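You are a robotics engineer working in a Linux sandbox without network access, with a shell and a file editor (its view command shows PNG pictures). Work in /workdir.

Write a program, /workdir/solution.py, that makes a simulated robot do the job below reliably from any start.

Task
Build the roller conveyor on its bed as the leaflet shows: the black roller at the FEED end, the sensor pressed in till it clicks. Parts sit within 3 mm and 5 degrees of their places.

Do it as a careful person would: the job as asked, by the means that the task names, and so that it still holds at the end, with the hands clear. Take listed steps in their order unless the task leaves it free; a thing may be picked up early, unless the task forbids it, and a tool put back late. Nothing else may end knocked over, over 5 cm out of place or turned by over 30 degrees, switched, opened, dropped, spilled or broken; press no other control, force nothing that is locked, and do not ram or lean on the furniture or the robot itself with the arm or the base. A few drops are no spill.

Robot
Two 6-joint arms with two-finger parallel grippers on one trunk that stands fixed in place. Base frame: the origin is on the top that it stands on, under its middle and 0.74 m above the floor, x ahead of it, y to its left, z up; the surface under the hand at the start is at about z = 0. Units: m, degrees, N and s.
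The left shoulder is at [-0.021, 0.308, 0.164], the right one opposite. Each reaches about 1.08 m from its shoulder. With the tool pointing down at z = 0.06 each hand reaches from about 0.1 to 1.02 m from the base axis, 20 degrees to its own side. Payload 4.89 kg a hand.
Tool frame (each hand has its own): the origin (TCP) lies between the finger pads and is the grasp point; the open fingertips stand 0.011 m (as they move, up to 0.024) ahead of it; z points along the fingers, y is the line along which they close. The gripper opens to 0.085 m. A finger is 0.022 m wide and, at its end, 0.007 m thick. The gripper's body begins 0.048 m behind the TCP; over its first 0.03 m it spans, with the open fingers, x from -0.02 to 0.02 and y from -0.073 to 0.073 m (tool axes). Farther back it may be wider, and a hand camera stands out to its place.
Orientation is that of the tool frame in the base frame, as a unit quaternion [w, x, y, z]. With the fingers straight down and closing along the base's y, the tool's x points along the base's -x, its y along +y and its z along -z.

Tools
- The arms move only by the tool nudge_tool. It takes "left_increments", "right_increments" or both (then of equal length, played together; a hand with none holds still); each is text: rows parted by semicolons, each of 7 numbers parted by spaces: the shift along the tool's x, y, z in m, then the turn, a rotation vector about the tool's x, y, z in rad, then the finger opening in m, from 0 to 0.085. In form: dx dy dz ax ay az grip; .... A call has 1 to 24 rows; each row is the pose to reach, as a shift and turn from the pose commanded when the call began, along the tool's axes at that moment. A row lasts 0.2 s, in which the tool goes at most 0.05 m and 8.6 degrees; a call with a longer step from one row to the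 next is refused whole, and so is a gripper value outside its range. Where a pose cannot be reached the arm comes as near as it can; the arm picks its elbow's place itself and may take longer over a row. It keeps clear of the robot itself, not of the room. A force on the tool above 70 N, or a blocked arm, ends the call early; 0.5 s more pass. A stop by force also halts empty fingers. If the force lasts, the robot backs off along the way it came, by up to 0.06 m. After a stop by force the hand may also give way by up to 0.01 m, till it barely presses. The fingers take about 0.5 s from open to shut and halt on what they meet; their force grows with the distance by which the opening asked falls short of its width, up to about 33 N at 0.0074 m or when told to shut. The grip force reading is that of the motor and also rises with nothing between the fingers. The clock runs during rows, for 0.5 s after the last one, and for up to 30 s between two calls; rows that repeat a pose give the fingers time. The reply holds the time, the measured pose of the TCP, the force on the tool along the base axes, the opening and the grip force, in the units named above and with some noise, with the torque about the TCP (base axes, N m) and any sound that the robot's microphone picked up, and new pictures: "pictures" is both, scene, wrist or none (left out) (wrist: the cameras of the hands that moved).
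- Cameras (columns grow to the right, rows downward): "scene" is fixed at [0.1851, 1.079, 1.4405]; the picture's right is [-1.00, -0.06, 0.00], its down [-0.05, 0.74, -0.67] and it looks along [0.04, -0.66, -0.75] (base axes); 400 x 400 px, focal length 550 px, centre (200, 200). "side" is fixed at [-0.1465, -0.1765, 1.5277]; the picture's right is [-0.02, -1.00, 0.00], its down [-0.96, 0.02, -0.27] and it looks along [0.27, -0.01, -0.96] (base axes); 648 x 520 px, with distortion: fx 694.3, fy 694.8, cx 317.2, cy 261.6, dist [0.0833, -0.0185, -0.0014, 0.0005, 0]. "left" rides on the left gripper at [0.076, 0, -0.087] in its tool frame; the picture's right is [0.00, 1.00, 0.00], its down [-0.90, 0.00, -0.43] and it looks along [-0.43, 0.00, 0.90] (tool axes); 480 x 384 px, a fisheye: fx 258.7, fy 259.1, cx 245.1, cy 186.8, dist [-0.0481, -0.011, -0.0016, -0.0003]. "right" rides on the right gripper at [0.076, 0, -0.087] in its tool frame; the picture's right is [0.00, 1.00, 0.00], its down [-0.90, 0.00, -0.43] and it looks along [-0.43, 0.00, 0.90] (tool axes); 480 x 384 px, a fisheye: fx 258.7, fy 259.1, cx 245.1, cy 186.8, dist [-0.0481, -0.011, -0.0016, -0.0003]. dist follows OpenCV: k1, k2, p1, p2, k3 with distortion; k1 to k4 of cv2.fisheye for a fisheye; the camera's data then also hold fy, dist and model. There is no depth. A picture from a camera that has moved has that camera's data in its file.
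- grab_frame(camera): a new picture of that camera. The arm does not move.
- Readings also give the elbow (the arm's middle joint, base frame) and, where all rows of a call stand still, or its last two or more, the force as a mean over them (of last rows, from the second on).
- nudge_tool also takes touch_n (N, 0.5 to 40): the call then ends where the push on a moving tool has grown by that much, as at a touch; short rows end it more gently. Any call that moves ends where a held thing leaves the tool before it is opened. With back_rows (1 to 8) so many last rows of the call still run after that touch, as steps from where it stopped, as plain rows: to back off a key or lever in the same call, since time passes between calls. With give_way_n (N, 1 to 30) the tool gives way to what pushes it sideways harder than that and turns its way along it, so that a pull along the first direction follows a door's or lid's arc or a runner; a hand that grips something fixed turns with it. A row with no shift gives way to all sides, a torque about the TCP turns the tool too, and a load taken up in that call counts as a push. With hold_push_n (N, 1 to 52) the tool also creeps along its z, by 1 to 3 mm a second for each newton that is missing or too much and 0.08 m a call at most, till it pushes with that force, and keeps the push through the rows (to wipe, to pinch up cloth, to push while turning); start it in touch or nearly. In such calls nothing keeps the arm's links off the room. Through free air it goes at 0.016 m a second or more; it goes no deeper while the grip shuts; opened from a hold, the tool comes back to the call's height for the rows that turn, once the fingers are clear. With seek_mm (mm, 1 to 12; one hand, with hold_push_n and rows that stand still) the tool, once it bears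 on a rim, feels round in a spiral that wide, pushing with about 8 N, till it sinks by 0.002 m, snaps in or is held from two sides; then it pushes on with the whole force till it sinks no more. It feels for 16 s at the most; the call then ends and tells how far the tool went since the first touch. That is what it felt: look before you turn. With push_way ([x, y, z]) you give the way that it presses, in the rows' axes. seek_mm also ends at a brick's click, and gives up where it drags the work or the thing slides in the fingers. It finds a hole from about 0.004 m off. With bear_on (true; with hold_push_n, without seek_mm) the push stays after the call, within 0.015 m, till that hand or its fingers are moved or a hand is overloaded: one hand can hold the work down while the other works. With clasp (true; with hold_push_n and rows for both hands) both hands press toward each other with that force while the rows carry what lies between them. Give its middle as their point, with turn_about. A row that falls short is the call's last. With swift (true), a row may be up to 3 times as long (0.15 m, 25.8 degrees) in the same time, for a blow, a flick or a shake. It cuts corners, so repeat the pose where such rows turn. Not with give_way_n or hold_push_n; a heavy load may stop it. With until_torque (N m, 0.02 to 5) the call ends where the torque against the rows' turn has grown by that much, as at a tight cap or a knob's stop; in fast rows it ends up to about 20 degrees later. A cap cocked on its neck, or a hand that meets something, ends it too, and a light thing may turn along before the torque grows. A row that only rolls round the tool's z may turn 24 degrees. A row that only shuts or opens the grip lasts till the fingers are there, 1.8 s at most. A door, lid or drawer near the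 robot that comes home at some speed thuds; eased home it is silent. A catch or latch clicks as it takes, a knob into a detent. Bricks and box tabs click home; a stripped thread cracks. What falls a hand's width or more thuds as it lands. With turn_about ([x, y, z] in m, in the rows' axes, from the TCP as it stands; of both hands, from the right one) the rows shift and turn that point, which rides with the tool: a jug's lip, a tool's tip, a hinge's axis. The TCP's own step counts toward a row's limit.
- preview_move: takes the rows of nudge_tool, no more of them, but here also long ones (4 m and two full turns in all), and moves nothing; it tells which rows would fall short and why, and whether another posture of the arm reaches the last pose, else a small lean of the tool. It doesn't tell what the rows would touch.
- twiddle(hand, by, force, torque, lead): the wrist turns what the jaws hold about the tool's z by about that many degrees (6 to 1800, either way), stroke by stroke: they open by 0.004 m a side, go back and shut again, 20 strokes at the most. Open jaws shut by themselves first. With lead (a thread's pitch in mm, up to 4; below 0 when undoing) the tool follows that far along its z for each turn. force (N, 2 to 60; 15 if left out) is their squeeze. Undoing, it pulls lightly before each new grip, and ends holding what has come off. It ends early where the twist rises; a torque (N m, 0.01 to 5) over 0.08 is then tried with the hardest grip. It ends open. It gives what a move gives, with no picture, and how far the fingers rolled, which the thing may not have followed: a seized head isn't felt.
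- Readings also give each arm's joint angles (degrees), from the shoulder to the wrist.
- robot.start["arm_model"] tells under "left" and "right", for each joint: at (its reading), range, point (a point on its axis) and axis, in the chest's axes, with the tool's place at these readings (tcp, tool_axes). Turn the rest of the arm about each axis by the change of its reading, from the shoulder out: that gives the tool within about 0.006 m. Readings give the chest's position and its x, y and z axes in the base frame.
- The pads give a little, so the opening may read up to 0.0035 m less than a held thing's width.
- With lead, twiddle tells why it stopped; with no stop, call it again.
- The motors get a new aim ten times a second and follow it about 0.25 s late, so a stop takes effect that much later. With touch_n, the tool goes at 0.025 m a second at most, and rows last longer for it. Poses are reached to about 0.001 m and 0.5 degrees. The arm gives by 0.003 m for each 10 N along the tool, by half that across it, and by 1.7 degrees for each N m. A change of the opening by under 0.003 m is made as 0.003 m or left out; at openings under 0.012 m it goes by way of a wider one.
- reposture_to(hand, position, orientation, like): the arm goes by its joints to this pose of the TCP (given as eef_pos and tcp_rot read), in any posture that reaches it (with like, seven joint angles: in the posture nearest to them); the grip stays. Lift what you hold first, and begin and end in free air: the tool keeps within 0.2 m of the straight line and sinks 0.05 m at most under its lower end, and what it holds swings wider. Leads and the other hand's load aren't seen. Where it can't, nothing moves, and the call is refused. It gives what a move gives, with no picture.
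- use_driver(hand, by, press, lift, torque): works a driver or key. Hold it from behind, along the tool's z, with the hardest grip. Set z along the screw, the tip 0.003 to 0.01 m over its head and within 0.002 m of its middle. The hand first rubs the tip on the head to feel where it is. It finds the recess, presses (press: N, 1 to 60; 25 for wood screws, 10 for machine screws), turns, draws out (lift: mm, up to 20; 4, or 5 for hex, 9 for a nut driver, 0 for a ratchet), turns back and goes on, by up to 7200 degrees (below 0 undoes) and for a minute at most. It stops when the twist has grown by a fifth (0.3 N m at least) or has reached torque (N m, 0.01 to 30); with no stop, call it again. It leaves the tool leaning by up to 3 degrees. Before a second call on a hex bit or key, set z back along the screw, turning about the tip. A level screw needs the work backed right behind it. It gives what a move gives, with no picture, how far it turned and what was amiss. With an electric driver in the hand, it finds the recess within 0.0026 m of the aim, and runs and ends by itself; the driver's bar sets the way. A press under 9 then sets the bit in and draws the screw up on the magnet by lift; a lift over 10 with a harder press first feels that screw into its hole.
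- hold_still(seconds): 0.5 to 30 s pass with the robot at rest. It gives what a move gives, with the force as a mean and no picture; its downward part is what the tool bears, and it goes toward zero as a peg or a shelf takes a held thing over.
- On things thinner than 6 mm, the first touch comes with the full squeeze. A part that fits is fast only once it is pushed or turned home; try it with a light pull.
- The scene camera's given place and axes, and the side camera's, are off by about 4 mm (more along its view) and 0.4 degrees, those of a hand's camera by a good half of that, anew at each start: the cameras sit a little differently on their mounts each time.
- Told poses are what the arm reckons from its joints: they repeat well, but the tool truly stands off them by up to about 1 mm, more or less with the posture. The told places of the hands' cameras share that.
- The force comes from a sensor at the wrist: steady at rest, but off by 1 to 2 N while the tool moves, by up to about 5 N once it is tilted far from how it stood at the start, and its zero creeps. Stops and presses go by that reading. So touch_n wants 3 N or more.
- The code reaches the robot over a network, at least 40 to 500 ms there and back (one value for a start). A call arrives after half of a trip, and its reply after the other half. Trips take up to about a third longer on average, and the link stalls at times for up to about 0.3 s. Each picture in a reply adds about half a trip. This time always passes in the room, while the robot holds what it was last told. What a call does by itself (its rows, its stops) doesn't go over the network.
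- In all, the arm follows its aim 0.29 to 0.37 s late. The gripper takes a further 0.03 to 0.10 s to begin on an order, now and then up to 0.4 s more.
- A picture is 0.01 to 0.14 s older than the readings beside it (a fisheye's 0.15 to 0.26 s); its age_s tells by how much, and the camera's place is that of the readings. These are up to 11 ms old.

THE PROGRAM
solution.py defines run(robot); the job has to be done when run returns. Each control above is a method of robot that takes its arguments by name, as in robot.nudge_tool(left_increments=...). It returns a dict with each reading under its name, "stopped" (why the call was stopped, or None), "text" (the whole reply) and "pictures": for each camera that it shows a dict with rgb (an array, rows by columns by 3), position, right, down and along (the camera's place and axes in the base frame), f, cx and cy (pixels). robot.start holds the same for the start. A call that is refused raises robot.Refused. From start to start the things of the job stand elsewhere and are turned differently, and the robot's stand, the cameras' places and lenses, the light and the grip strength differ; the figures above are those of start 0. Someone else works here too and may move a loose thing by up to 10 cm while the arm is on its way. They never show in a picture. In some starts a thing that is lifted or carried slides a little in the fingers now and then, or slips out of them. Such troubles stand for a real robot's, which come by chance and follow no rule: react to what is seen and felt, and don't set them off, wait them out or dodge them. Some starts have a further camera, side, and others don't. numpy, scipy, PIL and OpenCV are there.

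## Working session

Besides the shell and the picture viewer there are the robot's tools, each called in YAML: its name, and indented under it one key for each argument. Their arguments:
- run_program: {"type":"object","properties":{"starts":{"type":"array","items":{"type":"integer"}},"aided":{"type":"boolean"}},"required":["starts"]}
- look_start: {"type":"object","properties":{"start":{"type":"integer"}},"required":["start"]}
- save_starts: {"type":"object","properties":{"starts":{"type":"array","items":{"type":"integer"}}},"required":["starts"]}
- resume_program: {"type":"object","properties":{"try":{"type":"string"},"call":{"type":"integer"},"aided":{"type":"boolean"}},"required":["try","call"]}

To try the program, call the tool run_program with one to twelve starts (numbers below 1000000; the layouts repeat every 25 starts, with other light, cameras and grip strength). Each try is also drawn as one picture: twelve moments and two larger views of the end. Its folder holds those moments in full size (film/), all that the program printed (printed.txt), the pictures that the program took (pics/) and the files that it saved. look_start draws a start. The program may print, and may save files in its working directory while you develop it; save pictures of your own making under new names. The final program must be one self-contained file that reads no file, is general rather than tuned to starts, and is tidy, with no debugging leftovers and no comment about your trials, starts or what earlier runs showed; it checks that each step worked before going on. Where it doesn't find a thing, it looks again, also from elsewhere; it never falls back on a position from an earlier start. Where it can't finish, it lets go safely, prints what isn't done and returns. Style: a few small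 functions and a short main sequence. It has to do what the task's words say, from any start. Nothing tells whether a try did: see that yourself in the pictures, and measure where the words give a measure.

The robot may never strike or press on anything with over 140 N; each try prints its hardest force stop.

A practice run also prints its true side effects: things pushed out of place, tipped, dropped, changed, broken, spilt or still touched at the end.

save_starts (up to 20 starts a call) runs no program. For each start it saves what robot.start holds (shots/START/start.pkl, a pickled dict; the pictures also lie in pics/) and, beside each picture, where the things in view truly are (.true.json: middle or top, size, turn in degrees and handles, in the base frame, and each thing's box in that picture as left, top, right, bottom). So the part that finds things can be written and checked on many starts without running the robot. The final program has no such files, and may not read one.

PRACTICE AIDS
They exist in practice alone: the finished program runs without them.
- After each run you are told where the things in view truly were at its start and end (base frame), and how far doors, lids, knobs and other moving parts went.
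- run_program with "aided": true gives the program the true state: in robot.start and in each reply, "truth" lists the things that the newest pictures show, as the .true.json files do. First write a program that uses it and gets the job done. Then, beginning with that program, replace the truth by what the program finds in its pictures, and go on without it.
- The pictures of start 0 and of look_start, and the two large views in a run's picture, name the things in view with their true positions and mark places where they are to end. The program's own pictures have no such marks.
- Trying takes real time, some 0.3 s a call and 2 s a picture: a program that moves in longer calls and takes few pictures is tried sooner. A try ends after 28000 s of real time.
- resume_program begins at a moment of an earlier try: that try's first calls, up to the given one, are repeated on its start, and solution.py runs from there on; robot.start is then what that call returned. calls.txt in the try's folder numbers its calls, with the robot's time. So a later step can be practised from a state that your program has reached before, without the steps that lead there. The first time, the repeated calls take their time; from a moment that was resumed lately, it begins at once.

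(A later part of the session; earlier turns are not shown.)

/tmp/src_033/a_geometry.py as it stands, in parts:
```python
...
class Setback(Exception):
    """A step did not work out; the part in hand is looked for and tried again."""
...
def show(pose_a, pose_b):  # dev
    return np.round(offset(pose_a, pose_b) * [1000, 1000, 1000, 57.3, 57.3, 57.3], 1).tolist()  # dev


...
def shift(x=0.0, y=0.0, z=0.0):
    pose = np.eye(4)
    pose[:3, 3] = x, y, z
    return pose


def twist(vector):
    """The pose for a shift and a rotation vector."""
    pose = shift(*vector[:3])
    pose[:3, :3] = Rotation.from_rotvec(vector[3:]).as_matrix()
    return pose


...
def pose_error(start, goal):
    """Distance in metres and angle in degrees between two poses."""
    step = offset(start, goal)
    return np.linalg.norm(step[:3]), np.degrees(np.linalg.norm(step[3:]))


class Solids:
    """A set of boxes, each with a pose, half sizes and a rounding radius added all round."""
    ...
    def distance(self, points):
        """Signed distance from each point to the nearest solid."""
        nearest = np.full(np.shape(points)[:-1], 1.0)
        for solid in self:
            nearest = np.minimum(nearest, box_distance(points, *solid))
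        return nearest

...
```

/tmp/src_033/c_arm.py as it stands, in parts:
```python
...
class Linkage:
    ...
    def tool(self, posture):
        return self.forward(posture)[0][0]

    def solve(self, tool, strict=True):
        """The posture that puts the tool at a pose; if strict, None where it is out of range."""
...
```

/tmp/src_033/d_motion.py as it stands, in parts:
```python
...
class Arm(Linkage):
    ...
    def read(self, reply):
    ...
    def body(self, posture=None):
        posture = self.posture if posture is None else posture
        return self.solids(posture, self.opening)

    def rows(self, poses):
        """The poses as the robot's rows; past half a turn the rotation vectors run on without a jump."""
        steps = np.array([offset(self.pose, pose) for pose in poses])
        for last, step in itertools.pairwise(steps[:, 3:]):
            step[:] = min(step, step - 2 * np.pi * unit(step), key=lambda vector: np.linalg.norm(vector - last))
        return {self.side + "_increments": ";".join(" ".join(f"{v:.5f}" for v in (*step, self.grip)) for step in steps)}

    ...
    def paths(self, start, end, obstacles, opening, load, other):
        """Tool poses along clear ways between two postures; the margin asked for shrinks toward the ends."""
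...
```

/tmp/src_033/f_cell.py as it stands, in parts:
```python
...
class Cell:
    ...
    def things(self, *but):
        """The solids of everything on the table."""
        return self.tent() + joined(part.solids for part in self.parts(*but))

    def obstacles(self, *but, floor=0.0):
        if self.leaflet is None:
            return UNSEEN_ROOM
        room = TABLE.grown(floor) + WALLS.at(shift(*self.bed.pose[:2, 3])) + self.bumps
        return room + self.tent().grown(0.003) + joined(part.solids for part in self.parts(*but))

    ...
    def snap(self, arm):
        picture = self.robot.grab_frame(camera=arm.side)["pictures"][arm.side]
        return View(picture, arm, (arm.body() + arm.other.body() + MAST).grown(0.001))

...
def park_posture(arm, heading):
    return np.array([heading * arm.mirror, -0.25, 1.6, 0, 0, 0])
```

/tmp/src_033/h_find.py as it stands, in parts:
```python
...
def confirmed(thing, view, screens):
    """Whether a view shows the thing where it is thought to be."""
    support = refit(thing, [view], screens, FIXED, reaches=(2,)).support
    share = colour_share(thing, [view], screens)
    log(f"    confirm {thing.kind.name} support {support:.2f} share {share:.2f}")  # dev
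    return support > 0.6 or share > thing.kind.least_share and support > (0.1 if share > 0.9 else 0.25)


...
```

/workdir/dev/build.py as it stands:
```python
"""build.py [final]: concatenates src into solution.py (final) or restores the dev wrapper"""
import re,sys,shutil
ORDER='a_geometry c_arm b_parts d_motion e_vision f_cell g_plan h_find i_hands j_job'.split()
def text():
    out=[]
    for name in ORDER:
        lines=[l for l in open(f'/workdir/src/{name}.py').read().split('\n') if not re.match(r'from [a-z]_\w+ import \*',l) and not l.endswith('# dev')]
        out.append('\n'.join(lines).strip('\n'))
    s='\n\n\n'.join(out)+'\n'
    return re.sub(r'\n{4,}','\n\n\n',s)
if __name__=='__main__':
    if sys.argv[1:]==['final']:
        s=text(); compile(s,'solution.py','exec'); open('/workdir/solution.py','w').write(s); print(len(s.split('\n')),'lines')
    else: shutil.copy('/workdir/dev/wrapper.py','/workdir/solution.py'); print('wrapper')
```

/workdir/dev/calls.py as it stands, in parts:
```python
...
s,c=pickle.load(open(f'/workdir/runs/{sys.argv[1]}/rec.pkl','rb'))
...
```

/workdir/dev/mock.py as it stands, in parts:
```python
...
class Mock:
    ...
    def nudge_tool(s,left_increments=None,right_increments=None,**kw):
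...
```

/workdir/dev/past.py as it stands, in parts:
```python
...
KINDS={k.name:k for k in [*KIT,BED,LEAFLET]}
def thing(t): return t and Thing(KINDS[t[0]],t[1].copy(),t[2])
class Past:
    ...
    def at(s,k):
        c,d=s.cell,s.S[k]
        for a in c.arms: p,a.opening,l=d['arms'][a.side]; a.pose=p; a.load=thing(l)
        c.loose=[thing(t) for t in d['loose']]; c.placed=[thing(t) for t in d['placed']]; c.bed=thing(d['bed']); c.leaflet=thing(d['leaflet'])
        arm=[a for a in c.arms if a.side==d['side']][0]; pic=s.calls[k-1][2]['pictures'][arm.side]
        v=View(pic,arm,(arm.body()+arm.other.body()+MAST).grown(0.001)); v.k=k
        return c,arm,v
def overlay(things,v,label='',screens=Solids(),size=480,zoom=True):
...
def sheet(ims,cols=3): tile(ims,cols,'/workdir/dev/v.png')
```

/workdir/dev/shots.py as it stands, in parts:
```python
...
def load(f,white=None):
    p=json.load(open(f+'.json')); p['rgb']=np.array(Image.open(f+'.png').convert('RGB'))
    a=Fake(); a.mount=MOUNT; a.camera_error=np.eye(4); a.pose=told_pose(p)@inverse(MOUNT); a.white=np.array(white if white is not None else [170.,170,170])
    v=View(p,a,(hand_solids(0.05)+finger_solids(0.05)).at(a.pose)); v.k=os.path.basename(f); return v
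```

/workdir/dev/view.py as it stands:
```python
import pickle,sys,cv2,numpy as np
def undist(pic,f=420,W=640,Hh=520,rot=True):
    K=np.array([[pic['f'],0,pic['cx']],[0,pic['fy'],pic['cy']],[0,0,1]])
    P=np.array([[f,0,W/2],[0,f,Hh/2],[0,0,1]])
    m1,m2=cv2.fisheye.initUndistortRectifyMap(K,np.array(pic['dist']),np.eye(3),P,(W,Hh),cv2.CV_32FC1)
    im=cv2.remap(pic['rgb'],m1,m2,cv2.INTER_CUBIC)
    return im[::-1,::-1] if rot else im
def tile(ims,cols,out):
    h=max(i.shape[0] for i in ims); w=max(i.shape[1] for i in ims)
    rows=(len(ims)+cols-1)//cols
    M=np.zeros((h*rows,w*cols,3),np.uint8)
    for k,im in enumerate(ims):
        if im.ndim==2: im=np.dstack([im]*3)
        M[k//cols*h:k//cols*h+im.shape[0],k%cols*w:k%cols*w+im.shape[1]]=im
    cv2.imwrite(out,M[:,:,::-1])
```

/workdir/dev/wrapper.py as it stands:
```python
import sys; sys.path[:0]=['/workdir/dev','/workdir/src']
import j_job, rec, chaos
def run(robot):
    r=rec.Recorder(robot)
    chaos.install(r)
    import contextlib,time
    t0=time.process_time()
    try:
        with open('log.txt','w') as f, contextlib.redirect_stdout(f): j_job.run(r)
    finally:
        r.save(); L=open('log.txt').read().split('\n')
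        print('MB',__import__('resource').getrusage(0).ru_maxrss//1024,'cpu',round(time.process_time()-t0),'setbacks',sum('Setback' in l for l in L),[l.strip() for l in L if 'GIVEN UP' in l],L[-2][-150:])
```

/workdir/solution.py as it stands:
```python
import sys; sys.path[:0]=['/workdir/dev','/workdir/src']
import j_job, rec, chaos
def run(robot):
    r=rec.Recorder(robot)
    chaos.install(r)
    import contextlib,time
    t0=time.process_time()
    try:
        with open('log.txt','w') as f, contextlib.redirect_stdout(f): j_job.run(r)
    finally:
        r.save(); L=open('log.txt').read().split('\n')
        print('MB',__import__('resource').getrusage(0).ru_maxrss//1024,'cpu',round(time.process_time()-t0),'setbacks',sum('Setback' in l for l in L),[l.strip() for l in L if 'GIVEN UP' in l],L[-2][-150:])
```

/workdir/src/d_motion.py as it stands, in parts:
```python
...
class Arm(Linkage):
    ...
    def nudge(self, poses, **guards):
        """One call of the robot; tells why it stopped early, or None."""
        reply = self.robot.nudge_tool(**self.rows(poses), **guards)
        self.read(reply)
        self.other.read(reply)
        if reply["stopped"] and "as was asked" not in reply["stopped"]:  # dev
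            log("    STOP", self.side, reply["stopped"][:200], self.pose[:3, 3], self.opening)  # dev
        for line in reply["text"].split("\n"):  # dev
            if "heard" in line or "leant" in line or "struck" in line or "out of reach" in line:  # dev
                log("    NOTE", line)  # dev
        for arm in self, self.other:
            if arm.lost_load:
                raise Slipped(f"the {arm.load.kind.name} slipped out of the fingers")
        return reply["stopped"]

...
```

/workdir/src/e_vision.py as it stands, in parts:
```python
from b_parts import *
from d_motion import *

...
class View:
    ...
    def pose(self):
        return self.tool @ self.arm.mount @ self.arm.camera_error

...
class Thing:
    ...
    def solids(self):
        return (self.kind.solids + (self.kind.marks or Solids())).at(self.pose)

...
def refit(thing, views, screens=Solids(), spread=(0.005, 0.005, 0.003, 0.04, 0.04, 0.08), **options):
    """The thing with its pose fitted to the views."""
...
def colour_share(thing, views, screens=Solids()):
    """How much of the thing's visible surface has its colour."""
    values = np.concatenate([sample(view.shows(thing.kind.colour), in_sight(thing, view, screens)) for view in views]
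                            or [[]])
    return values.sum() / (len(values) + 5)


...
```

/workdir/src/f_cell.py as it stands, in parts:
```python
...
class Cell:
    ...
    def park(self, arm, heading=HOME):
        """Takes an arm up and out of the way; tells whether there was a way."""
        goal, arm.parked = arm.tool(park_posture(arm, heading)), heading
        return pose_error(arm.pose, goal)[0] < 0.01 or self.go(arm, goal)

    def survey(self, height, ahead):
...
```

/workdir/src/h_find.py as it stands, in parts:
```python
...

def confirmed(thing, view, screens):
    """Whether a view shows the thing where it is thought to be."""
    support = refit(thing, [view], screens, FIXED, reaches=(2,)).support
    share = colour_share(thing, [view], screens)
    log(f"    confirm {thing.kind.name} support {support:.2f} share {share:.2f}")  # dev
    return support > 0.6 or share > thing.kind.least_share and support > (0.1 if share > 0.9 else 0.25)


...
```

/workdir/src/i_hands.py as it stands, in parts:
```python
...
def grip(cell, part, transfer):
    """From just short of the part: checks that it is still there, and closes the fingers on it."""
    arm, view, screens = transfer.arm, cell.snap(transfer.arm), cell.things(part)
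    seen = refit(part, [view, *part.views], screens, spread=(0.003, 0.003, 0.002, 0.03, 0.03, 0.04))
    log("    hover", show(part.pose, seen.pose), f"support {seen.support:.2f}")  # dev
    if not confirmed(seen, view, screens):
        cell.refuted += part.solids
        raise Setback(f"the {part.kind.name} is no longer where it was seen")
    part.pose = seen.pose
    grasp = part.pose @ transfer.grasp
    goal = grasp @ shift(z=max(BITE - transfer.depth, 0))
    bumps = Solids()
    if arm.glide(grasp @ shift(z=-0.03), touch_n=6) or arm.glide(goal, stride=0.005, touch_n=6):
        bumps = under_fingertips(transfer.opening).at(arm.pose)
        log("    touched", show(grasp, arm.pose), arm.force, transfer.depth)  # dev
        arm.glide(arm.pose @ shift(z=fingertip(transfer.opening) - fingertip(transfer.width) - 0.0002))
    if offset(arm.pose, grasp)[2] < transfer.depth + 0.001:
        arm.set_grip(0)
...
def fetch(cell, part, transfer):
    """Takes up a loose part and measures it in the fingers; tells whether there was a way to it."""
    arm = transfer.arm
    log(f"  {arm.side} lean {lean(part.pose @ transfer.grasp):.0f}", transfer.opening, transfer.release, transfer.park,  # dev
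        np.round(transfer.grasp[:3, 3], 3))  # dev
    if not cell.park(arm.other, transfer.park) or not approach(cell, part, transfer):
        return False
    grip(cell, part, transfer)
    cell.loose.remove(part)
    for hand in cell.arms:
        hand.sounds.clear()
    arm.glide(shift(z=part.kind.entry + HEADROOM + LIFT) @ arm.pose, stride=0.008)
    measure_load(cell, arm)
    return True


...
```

```bash
cd /workdir; sed -n 184,246p runs/036_start605/log.txt | cut -c1-200; echo; sed -n 20,45p runs/036_start609/log.txt | cut -c1-200; echo; sed -n 208,236p runs/036_start609/log.txt | cut -c1-200
```

```text
    lookalikes [0.1, 0.1, 0.1, -0.5, -0.2, 0.8] 0.99 0.99 True
      #430    dot [np.float64(0.426822805404663)]
  right lean 15 0.046 0.046 0.3 [-0.016  0.     0.006]
      #437    hover [-0.0, 0.0, -0.0, -0.5, -0.0, -0.0] support 0.69
    confirm sensor support 0.28 share 0.35
    grip 0.024 [0.2, 0.3, 0.0, 0.0, -0.0, -0.1] [ 0.  -0.1  1.3]
      #442    in hand [-0.4, -0.0, -0.9, -0.0, 0.1, 0.0] support 0.67 evidence 43 views 1
    STOP right stopped in row 7 (right hand): the held thing left the tool; the commanded pose is now the measured one [0.3423 0.2466 0.2099] 0.0
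    NOTE heard: thud
Setback: the sensor slipped out of the fingers.
      #452      #455    look sensor [0.346 0.241 0.007] 0.12 2 [([0.321, 0.227, 0.012], 0.91)]
    lookalikes [0.1, -0.0, 0.0, -0.3, 0.2, -1.1] 0.91 0.87 True
      #458    dot [np.float64(0.450130695104599)]
  right lean 15 0.046 0.046 0.3 [-0.016  0.     0.006]
      #465    hover [0.0, 0.1, 0.0, -0.7, 0.0, 0.0] support 0.61
    confirm sensor support 0.03 share 0.31
Setback: the sensor is no longer where it was seen.
      #471      #474    look sensor [0.321 0.227 0.012] 0.12 2 [([0.321, 0.227, 0.012], 0.98)]
    lookalikes [-0.1, -0.4, 0.0, 0.1, 0.2, -2.7] 0.98 0.92 True
      #477    dot [np.float64(0.4524223387241363)]
  right lean 15 0.046 0.046 0.3 [-0.016  0.     0.006]
      #484    hover [0.0, 0.1, -0.0, -0.7, 0.0, 0.0] support 0.66
    confirm sensor support 0.24 share 0.31
Setback: the sensor is no longer where it was seen.
      #490      #493    look sensor [0.321 0.227 0.012] 0.12 2 [([0.32, 0.227, 0.012], 0.97)]
    lookalikes [-0.2, -0.4, -0.0, 0.0, 0.6, -2.9] 0.97 0.88 True
      #496    dot [np.float64(0.4380571186542511)]
  right lean 15 0.046 0.046 0.3 [-0.02   0.     0.007]
      #503    hover [0.0, 0.1, 0.1, -0.9, 0.0, 0.0] support 0.67
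    confirm sensor support 0.01 share 0.61
Setback: the sensor is no longer where it was seen.
      #509      #512    look sensor [0.321 0.227 0.012] 0.12 2 [([0.321, 0.227, 0.012], 0.92)]
    lookalikes [-0.3, -0.5, -0.1, 0.1, 0.6, -3.2] 0.92 0.83 True
      #515    dot [np.float64(0.4691777884960174)]
  right lean 30 0.046 0.046 0.3 [-0.017  0.     0.012]
      #522    hover [0.0, 0.2, 0.2, -1.2, 0.0, 0.0] support 0.64
    confirm sensor support 0.24 share 0.24
Setback: the sensor is no longer where it was seen.
      #528      #531    look sensor [0.321 0.227 0.012] 0.12 2 [([0.32, 0.227, 0.011], 0.99)]
    lookalikes [-0.6, -0.5, -0.0, 0.5, 0.5, -1.8] 0.99 0.96 True
      #534    dot [np.float64(0.47223799824714663)]
  right lean 30 0.046 0.046 0.3 [-0.017  0.     0.012]
      #541    hover [0.0, 0.2, 0.2, -0.8, 0.0, 0.0] support 0.72
    confirm sensor support 0.00 share 0.54
Setback: the sensor is no longer where it was seen.
      #547      #550    look sensor [0.321 0.227 0.012] 0.12 2 [([0.32, 0.227, 0.011], 0.99)]
    lookalikes [-0.8, -0.5, -0.0, 0.3, -0.1, -2.2] 0.99 0.96 True
      #553    dot [np.float64(0.4411861002445221)]
  right lean 30 0.046 0.046 0.3 [-0.017  0.     0.012]
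      #560    hover [0.0, 0.0, 0.2, -1.1, 0.0, -0.0] support 0.76
    confirm sensor support 0.00 share 0.62
Setback: the sensor is no longer where it was seen.
      #566      #569    look sensor [0.321 0.227 0.012] 0.12 2 [([0.32, 0.227, 0.012], 0.98)]
    lookalikes [-0.0, -0.4, -0.0, 0.1, 0.3, -2.3] 0.98 0.92 True
      #572    dot [np.float64(0.4750866234302521)]
  right lean 30 0.046 0.046 0.3 [-0.017  0.     0.012]
      #579    hover [-0.0, 0.1, 0.0, -0.9, 0.0, 0.0] support 0.70
    confirm sensor support 0.29 share 0.29
    grip 0.024 [-0.2, -0.1, 0.4, -0.0, -0.3, -0.2] [-1.  -0.4  2.2]
      #584    in hand [-0.6, 0.0, -0.6, 0.0, -0.2, 0.0] support 0.97 evidence 30 views 1
      #589    in hand [0.3, 0.0, 1.1, -0.0, 2.8, 0.0] support 1.00 evidence 71 views 1
    bed [0.2, -1.9, -0.0, 0.0, 0.0, -0.2] 0.81
    lowered [0.  0.1 1.7] [-1.1 -1.6  4.8]

      #98    hover [-0.2, -0.0, 0.9, -0.1, -0.2, -0.0] support 0.82
    confirm side frame support 0.83 share 0.99
    grip 0.0099 [-0.2, 0.1, -0.4, 0.3, -0.0, -0.0] [0.  0.3 0.8]
      #103    in hand [0.0, -0.1, -0.6, -0.0, 0.1, 0.0] support 0.93 evidence 289 views 1
    STOP right stopped in row 11 (right hand): the held thing left the tool; the commanded pose is now the measured one [ 0.3439 -0.3374  0.1288] 0.0
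Setback: the side frame slipped out of the fingers.
      #110      #113    look side frame [ 0.344 -0.337  0.03 ] 0.19 2 [([0.367, -0.347, 0.017], 0.78)]
    lookalikes [0.0, 0.8, 0.1, 1.5, -0.0, -0.0] 0.78 0.78 False
  handover [0.36 0.2  0.11] [-0.04   0.     0.055]
  right lean 6 0.058 0.058 0.3 [0.06  0.02  0.032]
      #117    hover [-0.1, 1.3, -0.0, 1.2, -0.0, 0.0] support 0.76
    confirm side frame support 0.74 share 0.96
    grip 0.036 [0.1, -0.2, 0.4, 0.0, -0.0, 0.1] [0.  0.2 0.5]
      #122    in hand [1.0, -0.1, -0.8, -0.0, 0.1, -0.1] support 0.78 evidence 343 views 1
      #126    in hand [-0.3, 0.1, 0.9, 0.0, 0.2, 0.1] support 0.82 evidence 370 views 1
      #130    hover [0.2, -0.0, -0.0, 1.1, 0.0, 0.2] support 0.86
    confirm side frame support 0.91 share 0.93
    grip 0.0099 [0.5, 0.4, 0.2, -0.3, -0.2, 0.2] [2.3 1.8 1.8]
    route: none [0.02544487 0.04      ] [0.04 0.04] [ 72.  39. 110. -64. -39.  72.] [-17. -14.  92.   0.   0.   0.]
      #136    in hand [0.1, 0.0, -0.7, 0.0, 0.3, 0.1] support 0.92 evidence 261 views 1
    route: goal blocked -0.0433 0.037
Setback: the side frame does not go into its seat.
    no room at the goal
    no room at the goal
    no room at the goal
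    route: goal blocked 0.0011 0.0168

  STEP DONE end stop calls 31 drops 0
sensor arch
      #529      #532    look sensor arch [0.491 0.235 0.083] 0.16 2 [([0.486, 0.298, 0.015], 0.91)]
      #535      #538    look sensor arch [0.486 0.298 0.015] 0.16 2 [([0.486, 0.297, 0.015], 0.87)]
    lookalikes [0.1, -0.0, 0.0, -0.0, -0.0, -0.0] 0.87 0.91 False
  left lean 26 0.0145 0.0145 0.3 [-0.018 -0.068  0.082]
      #542    hover [-0.1, 0.0, 0.1, -0.0, -0.0, 0.1] support 0.83
    confirm sensor arch support 0.48 share 0.97
    grip 0.0099 [-0.4, 0.7, -0.8, -0.1, 0.1, 0.3] [0.3 0.1 1.2]
      #547    in hand [-0.0, -0.3, -0.9, -0.3, -0.2, 0.3] support 0.98 evidence 475 views 1
    route: none [0.04 0.04] [0.01287047 0.01694751] [ 15.  14. 123.   5.  26.  78.] [-46.  21. 142. -51.  37. -26.]
Setback: the sensor arch does not go into its seat.
    lowered [ 0.4 -0.3  0.9] [0.7 0.3 1.6]
      #556      #559    look sensor arch [0.487 0.297 0.016] 0.16 2 [([0.486, 0.296, 0.016], 0.82)]
    lookalikes [-0.0, 0.0, 0.0, 0.0, 0.1, -0.0] 0.82 0.82 False
  left lean 26 0.0145 0.0145 0.3 [-0.018  0.068  0.082]
      #563    hover [0.1, -0.1, 0.2, -0.1, 0.1, 0.1] support 0.77
    confirm sensor arch support 0.47 share 0.97
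    grip 0.0099 [-0.1, 0.1, 0.4, -0.1, -0.1, 0.0] [0.1 0.2 1.1]
      #568    in hand [-0.5, 0.2, -0.2, 0.2, -0.3, -0.3] support 0.99 evidence 441 views 1
      #572    in hand [-3.5, 0.0, -2.0, -0.0, -0.1, -0.1] support 0.88 evidence 193 views 1
      #575    in hand [2.5, -0.4, 2.6, -0.2, 0.3, 0.5] support 0.89 evidence 388 views 2
    bed [-0.7, 0.3, -0.1, 0.0, 0.0, -0.1] 0.80
    lowered [ 0.1 -0.5 -0.1] [1.3 2.5 3.5]
      #584    bed [0.0, -0.3, -0.1, 0.0, 0.0, 0.1] 0.72
    placed sensor arch [-0.4, 0.2, 0.2, -0.0, 0.2, -0.1] 0.6 support 0.98
  STEP DONE sensor arch calls 60 drops 0
sensor
      #587      #590    look sensor [0.39  0.085 0.012] 0.12 2 [([0.39, 0.085, 0.012], 0.8)]
```

```bash
cd /workdir; cat dev/past.py; cat dev/calls.py
```

```text
"""Past(run).at(k) -> (cell, arm, view) as they were at the snap of call k"""
import sys,pickle; sys.path[:0]=['/workdir/dev','/workdir/src']
from j_job import *
from view import tile
KINDS={k.name:k for k in [*KIT,BED,LEAFLET]}
def thing(t): return t and Thing(KINDS[t[0]],t[1].copy(),t[2])
class Past:
    def __init__(s,run):
        s.start,s.calls=pickle.load(open(f'/workdir/runs/{run}/rec.pkl','rb')); s.S=pickle.load(open(f'/workdir/runs/{run}/states.pkl','rb'))
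        s.cell=Cell(s); s.keys=[k for k in s.S if k!='cal']
        for a in s.cell.arms: a.camera_error,a.white=s.S['cal'][a.side]
    def at(s,k):
        c,d=s.cell,s.S[k]
        for a in c.arms: p,a.opening,l=d['arms'][a.side]; a.pose=p; a.load=thing(l)
        c.loose=[thing(t) for t in d['loose']]; c.placed=[thing(t) for t in d['placed']]; c.bed=thing(d['bed']); c.leaflet=thing(d['leaflet'])
        arm=[a for a in c.arms if a.side==d['side']][0]; pic=s.calls[k-1][2]['pictures'][arm.side]
        v=View(pic,arm,(arm.body()+arm.other.body()+MAST).grown(0.001)); v.k=k
        return c,arm,v
def overlay(things,v,label='',screens=Solids(),size=480,zoom=True):
    px=[v.pixels(apply(t.pose,visible_edges(t.kind,v,inverse(v.pose)@t.pose,screens)[0])) for t in things]
    allpx=np.concatenate(px) if px and zoom else np.zeros((0,2))
    if not len(allpx): allpx=np.array([[15,15.],[465,369]])
    lo,hi=allpx.min(0),allpx.max(0); c=(lo+hi)/2; z=size/max((hi-lo).max()+30,90)
    A=np.array([[-z,0,size/2+z*c[0]],[0,-z,size/2+z*c[1]]])
    im=cv2.warpAffine(np.uint8(np.clip(v.image/v.arm.white*170,0,255)),A,(size,size),flags=cv2.INTER_CUBIC)
    for p,col in zip(px,itertools.cycle([(0,255,0),(255,0,255),(255,255,0),(0,255,255)])):
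        for u,w in p@A[:,:2].T+A[:,2]: cv2.circle(im,(int(round(u)),int(round(w))),1,col,-1)
    cv2.putText(im,f'{v.k} {label}',(4,16),0,0.5,(255,255,0),1); return im
def sheet(ims,cols=3): tile(ims,cols,'/workdir/dev/v.png')
import pickle,sys,numpy as np
s,c=pickle.load(open(f'/workdir/runs/{sys.argv[1]}/rec.pkl','rb'))
lo,hi=int(sys.argv[2]),int(sys.argv[3])
for i,(n,k,r) in enumerate(c):
    if lo<=i+1<=hi:
        side='left' if 'left_increments' in k or k.get('camera')=='left' else 'right'
        if n=='nudge_tool' and not isinstance(r,str):
            extra=[l for l in r['text'].split('\n') if not l.startswith(('time_s','left','right','chest'))]
            print(i+1,r['time_s'],side,len(k[side+'_increments'].split(';')),{a:b for a,b in k.items() if 'incr' not in a and a!='push_way'},r[side+'_eef_pos'],r[side+'_grip_width'],r[side+'_ft_force'],[e[:170] for e in extra])
        elif n!='preview_move': print(i+1,n,side)
```

```bash
cd /workdir/dev; cat > t70.py <<'E'
from past import *
P=Past('036_start605'); ims=[]
for k in (437,465,484,503,541,579):
    c,a,v=P.at(k); s=[t for t in c.loose if t.kind is SENSOR][0]
    ims.append(overlay([s],v,size=320))
for k in (465,541,579):
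    c,a,v=P.at(k); s=[t for t in c.loose if t.kind is SENSOR][0]
    ims.append(overlay([],v,size=320))
sheet(ims)
E
python t70.py
```

```text
(no output)
```

View /workdir/dev/v.png

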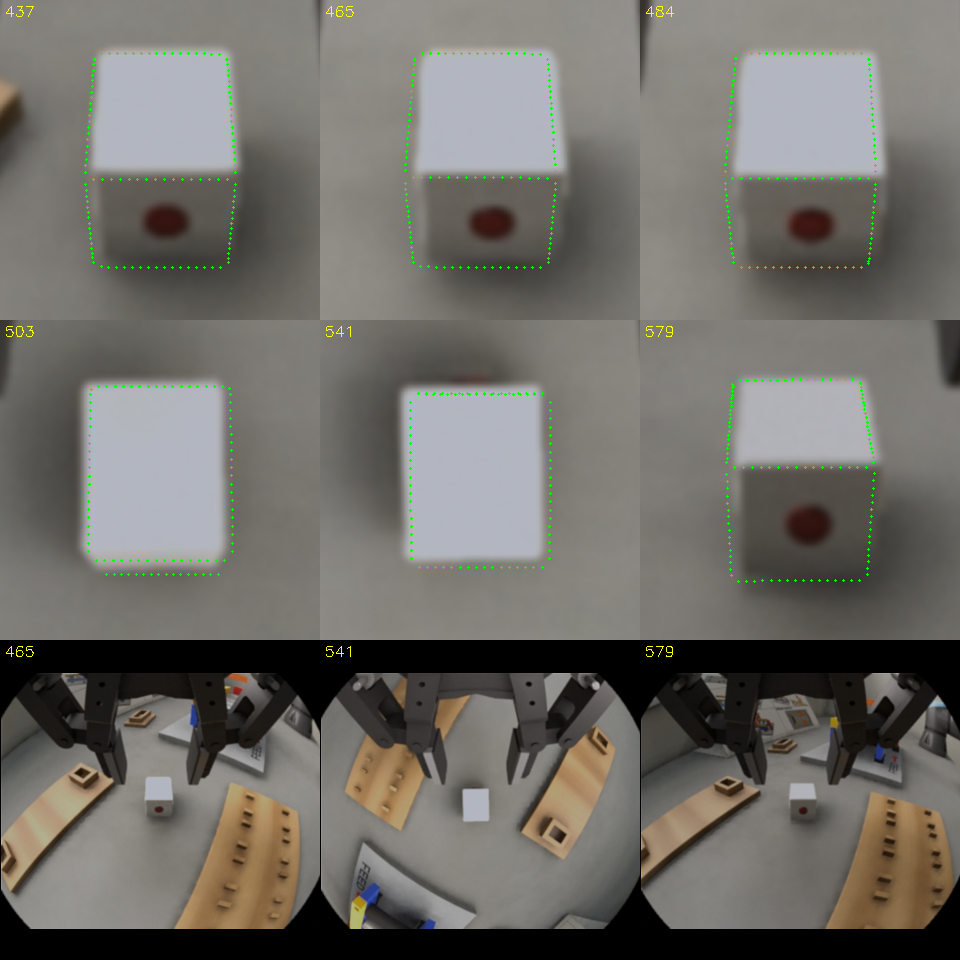

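```bash
cd /workdir; sed -n 45,62p runs/036_start609/log.txt | cut -c1-160; ls runs | tail -62 | tr '\n' ' '; du -sh runs; df -h /workdir | tail -1; cat dev/rec.py | head -50
```

```text
    route: goal blocked 0.0011 0.0168
    no room at the goal
    lowered [0.5 0.  6.2] [1.1 1.1 2.8]
    pressed [1.  0.  5.8] [ 0.6  0.7 10.1]
    route: none [0.02545737 0.04      ] [0.04 0.04] [ 72.  39. 110. -64. -39.  72.] [-17. -14.  92.   0.   0.   0.]
      #145      #148    look side frame [0.369 0.207 0.039] 0.19 2 [([0.39, 0.215, 0.019], 0.85)]
    lookalikes [0.0, -0.2, -0.0, -0.5, -0.0, -0.0] 0.85 0.85 False
  handover [0.28 0.2  0.11] [0.04  0.    0.047]
  left lean 14 0.058 0.058 0.3 [-0.06   0.022  0.032]
      #156    hover [0.1, 0.7, -0.0, 0.7, -0.0, -0.2] support 0.85
    confirm side frame support 0.84 share 0.96
    grip 0.036 [0.2, -0.2, 2.0, 0.1, -0.0, -0.1] [0.8 0.6 0.9]
      #161    in hand [0.1, -0.0, -0.5, 0.0, 0.4, 0.3] support 0.86 evidence 367 views 1
      #165    in hand [0.0, 0.1, 0.1, 0.0, 0.0, -0.1] support 0.90 evidence 236 views 1
      #170    hover [-0.4, -0.8, 0.0, 0.5, 0.0, -0.2] support 0.91
    confirm side frame support 0.92 share 0.93
    grip 0.0099 [-0.2, 0.1, 0.1, 0.1, 0.2, 0.1] [-0.7  0.   0.9]
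      #178    in hand [0.3, -0.1, -1.0, -0.0, -0.2, 0.0] support 0.86 evidence 278 views 1
021_start32 021_start33 021_start39 022_start32 022_start33 022_start54 022_start55 022_start56 022_start59 023_start103 023_start110 023_start116 024_start3 025_start10 025_start16 025_start7 025_start9 026_start7 027_start10 028_start204 028_start205 028_start208 028_start211 028_start212 028_start214 028_start215 028_start218 028_start219 028_start220 028_start222 028_start223 029_start308 029_start312 029_start314 029_start315 029_start322 029_start323 030_start308 031_start204 032_start308 033_start400 033_start401 033_start402 033_start403 033_start406 033_start407 033_start424 034_start504 034_start509 034_start510 034_start513 034_start516 034_start517 034_start521 035_start509 036_start601 036_start602 036_start605 036_start609 036_start611 036_start618 036_start620 7.4G	runs
/dev/vda        252G  9.0G   73G  12% /
import pickle,time,sys
def hook(calls_len,states):
    """record light cell state at each snap"""
    import f_cell
    orig=f_cell.Cell.snap
    def T(t): return t and (t.kind.name,t.pose.copy(),float(t.support))
    def snap(c,arm):
        v=orig(c,arm); v.k=calls_len()
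        states[v.k]=dict(side=arm.side,caller=sys._getframe(1).f_code.co_name,arms={a.side:(a.pose.copy(),a.opening,T(a.load)) for a in c.arms},
                         loose=[T(t) for t in c.loose],placed=[T(t) for t in c.placed],bed=T(c.bed),leaflet=T(c.leaflet))
        states['cal']={a.side:(a.camera_error.copy(),a.white.copy()) for a in c.arms}
        return v
    f_cell.Cell.snap=snap
class Recorder:
    """Wraps the robot, keeps every call and reply for offline replay."""
    def __init__(s,robot):
        s.robot=robot; s.start=robot.start; s.Refused=robot.Refused; s.calls=[]; s.states={}
        hook(lambda:len(s.calls),s.states)
    def __getattr__(s,name):
        f=getattr(s.robot,name)
        def call(**kw):
            try: r=f(**kw)
            except s.Refused as e:
                s.calls.append((name,kw,str(e))); raise
            s.calls.append((name,kw,r))
            if name=='grab_frame': print(f'      #{len(s.calls)}',end='')
            return r
        return call
    def save(s):
        pickle.dump((s.start,s.calls),open('rec.pkl','wb')); pickle.dump(s.states,open('states.pkl','wb'))
class Replay:
    class Refused(Exception): pass
    def __init__(s,path): s.start,s.calls=pickle.load(open(path,'rb')); s.k=0
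    def __getattr__(s,name):
        def call(**kw):
            if s.k>=len(s.calls): raise SystemExit('replay over')
            n,k,r=s.calls[s.k]; s.k+=1
            if n!=name: raise SystemExit(f'replay diverged at {s.k}: {n} vs {name}')
            if isinstance(r,str): raise s.Refused(r)
            return r
        return call
```

```bash
cd /workdir/dev; cat > t71.py <<'E'
from past import *
P=Past('036_start609')
c,a,v=P.at(136); L,R=c.arms
print(np.degrees(L.posture).round(),np.degrees(R.posture).round(),L.pose[:3,3],R.pose[:3,3], L.load and L.load.kind.name)
def way(arm,goal,start=None,other=None):
    held=arm.other.load.solids.at(arm.other.pose) if arm.other.load else Solids()
    return next(arm.paths(arm.posture,arm.solve(goal),c.obstacles(floor=HOLDER_HEIGHT)+held,arm.opening,arm.load and arm.load.solids,arm.other.body()),None)
for h in PARKS: print('giver',h,way(R,R.tool(park_posture(R,h))) is not None)
for h in PARKS: print('taker',h,way(L,L.tool(park_posture(L,h))) is not None)
p=R.pose.copy()
for back in (0.03,0.06,0.1):
    R.pose=p@shift(z=-back); print(back,way(R,R.tool(park_posture(R,0.3))) is not None)
R.pose=p; L.pose=L.tool(park_posture(L,0.3)); print('after taker',way(R,R.tool(park_posture(R,0.3))) is not None)
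E
python t71.py
```

```text
[ -9.  -1. 117.  17.  13. 127.] [ 72.  39. 110. -64. -39.  72.] [0.3945 0.1752 0.1614] [0.2842 0.2271 0.1636] side frame
    route: none [0.02544487 0.04      ] [0.04 0.04] [ 72.  39. 110. -64. -39.  72.] [-17. -14.  92.   0.   0.   0.]
giver 0.3 False
    route: none [0.02544487 0.04      ] [0.04 0.04] [ 72.  39. 110. -64. -39.  72.] [-40. -14.  92.   0.   0.   0.]
giver 0.7 False
    route: none [0.02544487 0.04      ] [0.04 0.04] [ 72.  39. 110. -64. -39.  72.] [-69. -14.  92.   0.   0.  -0.]
giver 1.2 False
    route: goal blocked 0.04 -0.0507
giver 2.0 False
giver -0.5 True
    route: goal blocked -0.0004 0.04
taker 0.3 False
    route: goal blocked -0.0058 0.04
taker 0.7 False
    route: none [0.02521654 0.04      ] [0.04 0.04] [ -9.  -1. 117.  17.  13. 127.] [ 69. -14.  92.   0.   0.   0.]
taker 1.2 False
    route: none [0.02521654 0.04      ] [0.04 0.04] [ -9.  -1. 117.  17.  13. 127.] [115. -14.  92.   0.   0.   0.]
taker 2.0 False
taker -0.5 True
0.03 True
0.06 True
0.1 True
after taker True
```

```bash
cd /workdir/dev; cat > t72.py <<'E'
"""confirm: recorded vs with a small own-view shift"""
from past import *
import glob,re,os,io,contextlib
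out=[]
for d in sorted(glob.glob('/workdir/runs/0[23][0-9]_start*')):
    run=os.path.basename(d)
    if int(run[:3])<int(sys.argv[1]) or not os.path.exists(d+'/states.pkl'): continue
    log_=open(d+'/log.txt').read()
    recs=re.findall(r'#(\d+)    hover (\[.*?\]) support (\S+)\n    confirm (.*?) support (\S+) share (\S+)\n(.*)\n(.*)',log_)
    try: P=Past(run)
    except Exception as e: continue
    for k,off,s0,name,sup,share,nxt,nxt2 in recs:
        k=int(k)
        if k not in P.S: continue
        c,a,v=P.at(k)
        if a.other.load: continue
        tip=(a.pose@shift(z=STANDOFF))[:3,3]
        parts=[t for t in c.loose if t.kind.name==name]
        if not parts: continue
        part=min(parts,key=lambda t:t.solids.distance(tip))
        o=np.array(eval(off))/[1000,1000,1000,57.3,57.3,57.3]; part.pose=part.pose@twist(o); scr=c.things(part)
        old=refit(part,[v],scr,FIXED,reaches=(2,)).support; osh=colour_share(part,[v],scr)
        new=refit(part,[v],scr,LEVEL,reaches=(4,2,1.5)); nsh=colour_share(new,[v],scr)
        res='gone' if 'no longer' in nxt else 'miss' if 'did not get' in nxt+nxt2 else 'ok'
        out.append((run,k,name,res,old,osh,new.support,nsh,np.linalg.norm(new.middle-part.middle)*1000))
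    del P
pickle.dump(out,open('conf.pkl','wb')); print(len(out))
E
OMP_NUM_THREADS=1 timeout 560 python t72.py 25
```

```text
618
```

```bash
cd /workdir/dev; cat > t73.py <<'E'
from past import *
out=pickle.load(open('conf.pkl','rb'))
def ok(kind,s,sh,a=0.6,b=0.25,c=0.1): return s>a or sh>KINDS[kind].least_share and s>(c if sh>0.9 else b)
for name in sorted({o[2] for o in out}):
    O=[o for o in out if o[2]==name and o[3]=='ok']
    print(name,len(O),'old',np.percentile([o[4] for o in O],(0,5,25,50)).round(2),'new',np.percentile([o[6] for o in O],(0,5,25,50)).round(2),'share',np.percentile([o[7] for o in O],(0,5,25,50)).round(2),'move',np.percentile([o[8] for o in O],(50,90,100)).round(1),'fails',sum(not ok(name,o[6],o[7]) for o in O))
for o in out:
    if o[3]!='ok': print(*o[:4],*np.round(o[4:],2),ok(o[2],o[6],o[7]))
E
python t73.py
```

```text
black roller 44 old [0.46 0.55 0.69 0.75] new [0.68 0.72 0.79 0.83] share [0.85 0.89 0.94 0.95] move [0.5 1.  1.3] fails 0
end stop 41 old [0.3  0.59 0.78 0.82] new [0.71 0.77 0.82 0.91] share [0.99 0.99 1.   1.  ] move [0.3 0.8 1.8] fails 0
guide rail 84 old [0.19 0.24 0.41 0.7 ] new [0.35 0.48 0.73 0.8 ] share [0.64 0.98 0.98 0.98] move [0.5 0.9 1.9] fails 0
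sensor 45 old [0.23 0.32 0.63 0.74] new [0.58 0.65 0.82 0.93] share [0.29 0.37 0.53 0.6 ] move [0.6 1.3 1.8] fails 0
sensor arch 41 old [0.43 0.49 0.74 0.79] new [0.73 0.74 0.79 0.82] share [0.72 0.97 0.99 0.99] move [0.3 0.5 1.1] fails 0
side frame 85 old [0.53 0.65 0.78 0.84] new [0.69 0.77 0.87 0.91] share [0.96 0.98 0.99 0.99] move [0.4 0.8 1.7] fails 0
silver roller 259 old [0.3  0.53 0.67 0.73] new [0.53 0.66 0.74 0.79] share [0.36 0.44 0.51 0.55] move [0.3 0.7 1.5] fails 0
028_start204 355 silver roller gone 0.0 0.48 0.0 0.48 0.07 False
028_start204 405 guide rail gone 0.04 0.62 0.3 0.61 1.57 True
028_start211 362 guide rail miss 0.37 0.98 1.0 0.98 0.99 True
028_start212 432 sensor gone 0.03 0.13 0.03 0.13 0.15 False
029_start308 326 guide rail gone 0.09 0.18 0.08 0.15 0.55 False
033_start400 314 guide rail gone 0.01 0.0 0.01 0.0 0.02 False
033_start407 248 silver roller gone 0.09 0.44 0.09 0.44 0.12 False
034_start504 367 guide rail gone 0.01 0.0 0.01 0.0 0.04 False
034_start513 319 silver roller gone 0.02 0.44 0.03 0.44 0.23 False
034_start516 259 silver roller gone 0.01 0.48 0.02 0.48 0.1 False
036_start605 332 guide rail miss 0.64 0.98 0.58 0.98 0.24 True
036_start605 465 sensor gone 0.04 0.31 0.71 0.31 1.8 True
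036_start605 484 sensor gone 0.24 0.31 0.66 0.32 1.45 True
036_start605 503 sensor gone 0.01 0.61 0.97 0.63 1.54 True
036_start605 522 sensor gone 0.17 0.25 0.49 0.23 1.37 False
036_start605 541 sensor gone 0.0 0.54 1.0 0.55 1.64 True
036_start605 560 sensor gone 0.0 0.62 1.0 0.63 1.93 True
036_start611 288 guide rail gone 0.02 0.0 0.02 0.0 0.11 False
036_start618 151 silver roller gone 0.21 0.51 0.89 0.53 1.78 True
```

```bash
cd /workdir/dev; cat sub.py; cp -r /workdir/src /tmp/src_036; cat > e9.py <<'E'
import re
def sub(name,old,new):
    p=f'/workdir/src/{name}.py'; s=open(p).read(); assert s.count(old)==1,(name,s.count(old),old); open(p,'w').write(s.replace(old,new))
sub('h_find','''def confirmed(thing, view, screens):
    """Whether a view shows the thing where it is thought to be."""
    support = refit(thing, [view], screens, FIXED, reaches=(2,)).support
    share = colour_share(thing, [view], screens)
    log(f"    confirm {thing.kind.name} support {support:.2f} share {share:.2f}")  # dev
    return support > 0.6 or share > thing.kind.least_share and support > (0.1 if share > 0.9 else 0.25)
''','''def confirm(part, view, screens):
    """Refines a part's pose with one more view; tells whether that view shows it there."""
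    seen = refit(part, [view, *part.views], screens, spread=(0.003, 0.003, 0.002, 0.03, 0.03, 0.04))
    seen = refit(seen, [view], screens, LEVEL, reaches=(4, 2, 1.5))
    log("    hover", show(part.pose, seen.pose), f"support {seen.support:.2f}")  # dev
    log(f"    confirm {part.kind.name} support {seen.support:.2f} share {colour_share(seen, [view], screens):.2f}")  # dev
    if seen.support < (0.1 if colour_share(seen, [view], screens) > 0.9 else 0.42):
        return False
    part.pose = seen.pose
    return True
''')
sub('i_hands','''    arm, view, screens = transfer.arm, cell.snap(transfer.arm), cell.things(part)
    seen = refit(part, [view, *part.views], screens, spread=(0.003, 0.003, 0.002, 0.03, 0.03, 0.04))
    log("    hover", show(part.pose, seen.pose), f"support {seen.support:.2f}")  # dev
    if not confirmed(seen, view, screens):
        cell.refuted += part.solids
        raise Setback(f"the {part.kind.name} is no longer where it was seen")
    part.pose = seen.pose
''','''    arm = transfer.arm
    if not confirm(part, cell.snap(arm), cell.things(part)):
        cell.refuted += part.solids
        raise Setback(f"the {part.kind.name} is no longer where it was seen")
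''')
sub('f_cell','''        """Takes an arm up and out of the way; tells whether there was a way."""
        goal, arm.parked = arm.tool(park_posture(arm, heading)), heading
        return pose_error(arm.pose, goal)[0] < 0.01 or self.go(arm, goal)
''','''        """Takes an arm up and out of the way, backing off first if need be; tells whether there was a way."""
        goal, arm.parked = arm.tool(park_posture(arm, heading)), heading
        if pose_error(arm.pose, goal)[0] < 0.01 or self.go(arm, goal):
            return True
        return self.go(arm, arm.pose @ shift(z=-0.06)) and self.go(arm, goal)
''')
sub('d_motion','''        reply = self.robot.nudge_tool(**self.rows(poses), **guards)
''','''        try:
            reply = self.robot.nudge_tool(**self.rows(poses), **guards)
        except self.robot.Refused as refusal:
            raise Setback(f"the {self.side} arm refused a move: {refusal}") from refusal
''')
E
python e9.py; sed -n 130,142p /workdir/runs/036_start605/log.txt | cut -c1-170; python calls.py 036_start605 332 338 | cut -c1-260
```

```text
def sub(p,*pairs):
    p='/workdir/src/'+p; s=open(p).read()
    for a,b in pairs:
        assert s.count(a)==1,(p,a,s.count(a))
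        s=s.replace(a,b)
    open(p,'w').write(s)
def between(p,first,last,new):
    """replace from the text first up to (not including) the text last (None: the end)"""
    p='/workdir/src/'+p; s=open(p).read()
    a=s.index(first); b=len(s) if last is None else s.index(last,a+1)
    open(p,'w').write(s[:a]+new+s[b:])
    placed guide rail [0.7, -0.6, -0.8, -1.9, -0.2, 0.0] 1.6 support 0.67
  STEP DONE guide rail calls 33 drops 0
guide rail
      #325      #328    look guide rail [ 0.086 -0.237  0.006] 0.19 2 [([0.087, -0.236, 0.009], 0.77)]
    lookalikes [-0.1, 0.1, -0.7, -0.8, 0.1, -0.0] 0.77 0.72 True
  right lean 15 0.034 0.034 0.3 [0.006 0.    0.03 ]
      #332    hover [0.2, -0.1, 0.0, 0.0, 0.0, 0.1] support 0.72
    confirm guide rail support 0.69 share 0.98
    grip 0.0 [0.3, 0.1, 1.0, -0.3, 0.1, 0.1] [0.1 0.7 1.3]
Setback: the fingers did not get hold of the guide rail.
      #340      #343    look guide rail [ 0.087 -0.236  0.008] 0.19 2 [([0.17, -0.277, 0.01], 0.74)]
      #346      #349    look guide rail [ 0.17  -0.277  0.01 ] 0.19 2 [([0.17, -0.278, 0.008], 0.78)]
    lookalikes [-0.4, 0.5, -0.3, 2.6, 0.0, -0.0] 0.78 0.71 True
332 grab_frame right
333 622.8 right 5 {'touch_n': 6} [0.0837, -0.2218, 0.0583] 0.034 [-0.4, 0.9, 1.0] []
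334 625.8 right 11 {'touch_n': 6} [0.086, -0.2307, 0.0289] 0.034 [0.1, 0.6, 1.2] []
335 627.8 right 4 {} [0.086, -0.2307, 0.029] 0.0 [0.1, 0.7, 1.3] []
336 629.6 right 4 {} [0.086, -0.2307, 0.0289] 0.034 [0.1, 1.1, 0.9] []
337 632.0 right 8 {} [0.0835, -0.2191, 0.0721] 0.034 [0.4, 0.5, -0.1] []
```

```bash
cd /workdir/dev; python - <<'E'
import build,re,ast,collections
s=build.text(); L=s.split('\n'); print(len(L))
for i,l in enumerate(L):
    if len(l)>120: print(i+1,len(l),l.strip()[:90])
t=ast.parse(s)
names=collections.Counter(n.id for n in ast.walk(t) if isinstance(n,ast.Name) and isinstance(n.ctx,ast.Load))
attrs=collections.Counter(n.attr for n in ast.walk(t) if isinstance(n,ast.Attribute) and isinstance(n.ctx,ast.Load))
for n in ast.walk(t):
    if isinstance(n,(ast.FunctionDef,ast.ClassDef)) and not names[n.name] and not attrs[n.name]: print('unused def',n.name)
    if isinstance(n,ast.Attribute) and isinstance(n.ctx,ast.Store) and not attrs[n.attr]: print('unused attr',n.attr)
for n in t.body:
    if isinstance(n,ast.Assign):
        for x in ast.walk(n):
            if isinstance(x,ast.Name) and isinstance(x.ctx,ast.Store) and not names[x.id]: print('unused global',x.id)
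for f in ast.walk(t):
    if isinstance(f,ast.FunctionDef):
        st={x.id for x in ast.walk(f) if isinstance(x,ast.Name) and isinstance(x.ctx,ast.Store)}|{a.arg for a in f.args.args}
        ld={x.id for x in ast.walk(f) if isinstance(x,ast.Name) and isinstance(x.ctx,ast.Load)}
        if st-ld-{'_','self'}: print('unused local',f.name,st-ld-{'_','self'})
        if f.end_lineno-f.lineno>24: print('long',f.name,f.end_lineno-f.lineno)
print([l for l in L if 'log(' in l and 'np.log' not in l or 'show(' in l])
E
python -m pyflakes --version; python --version
```

```text
2020
1284 121 """Pictures of a point by a free hand: from one of the directions facing it, or else well 
1469 121 if (obstacles + MAST).distance(apply(pose, kind.core)).min() > 0.035 and all(np.min(gap) >
1655 121 fits = sorted(((axes, fit_load(load, views, axes, move, (5, 3, 2))) for axes in frames for
2015 122 print(f"Not seen in place: {', '.join(wrong)}." if wrong else "The conveyor is built and t
unused def between
unused def run
unused def __add__
unused def __iter__
unused attr force
unused attr torque
long fit_edges 33
long find 27
long forward 26
[]
Python 3.13.15
python3.13: No module named pyflakes
```

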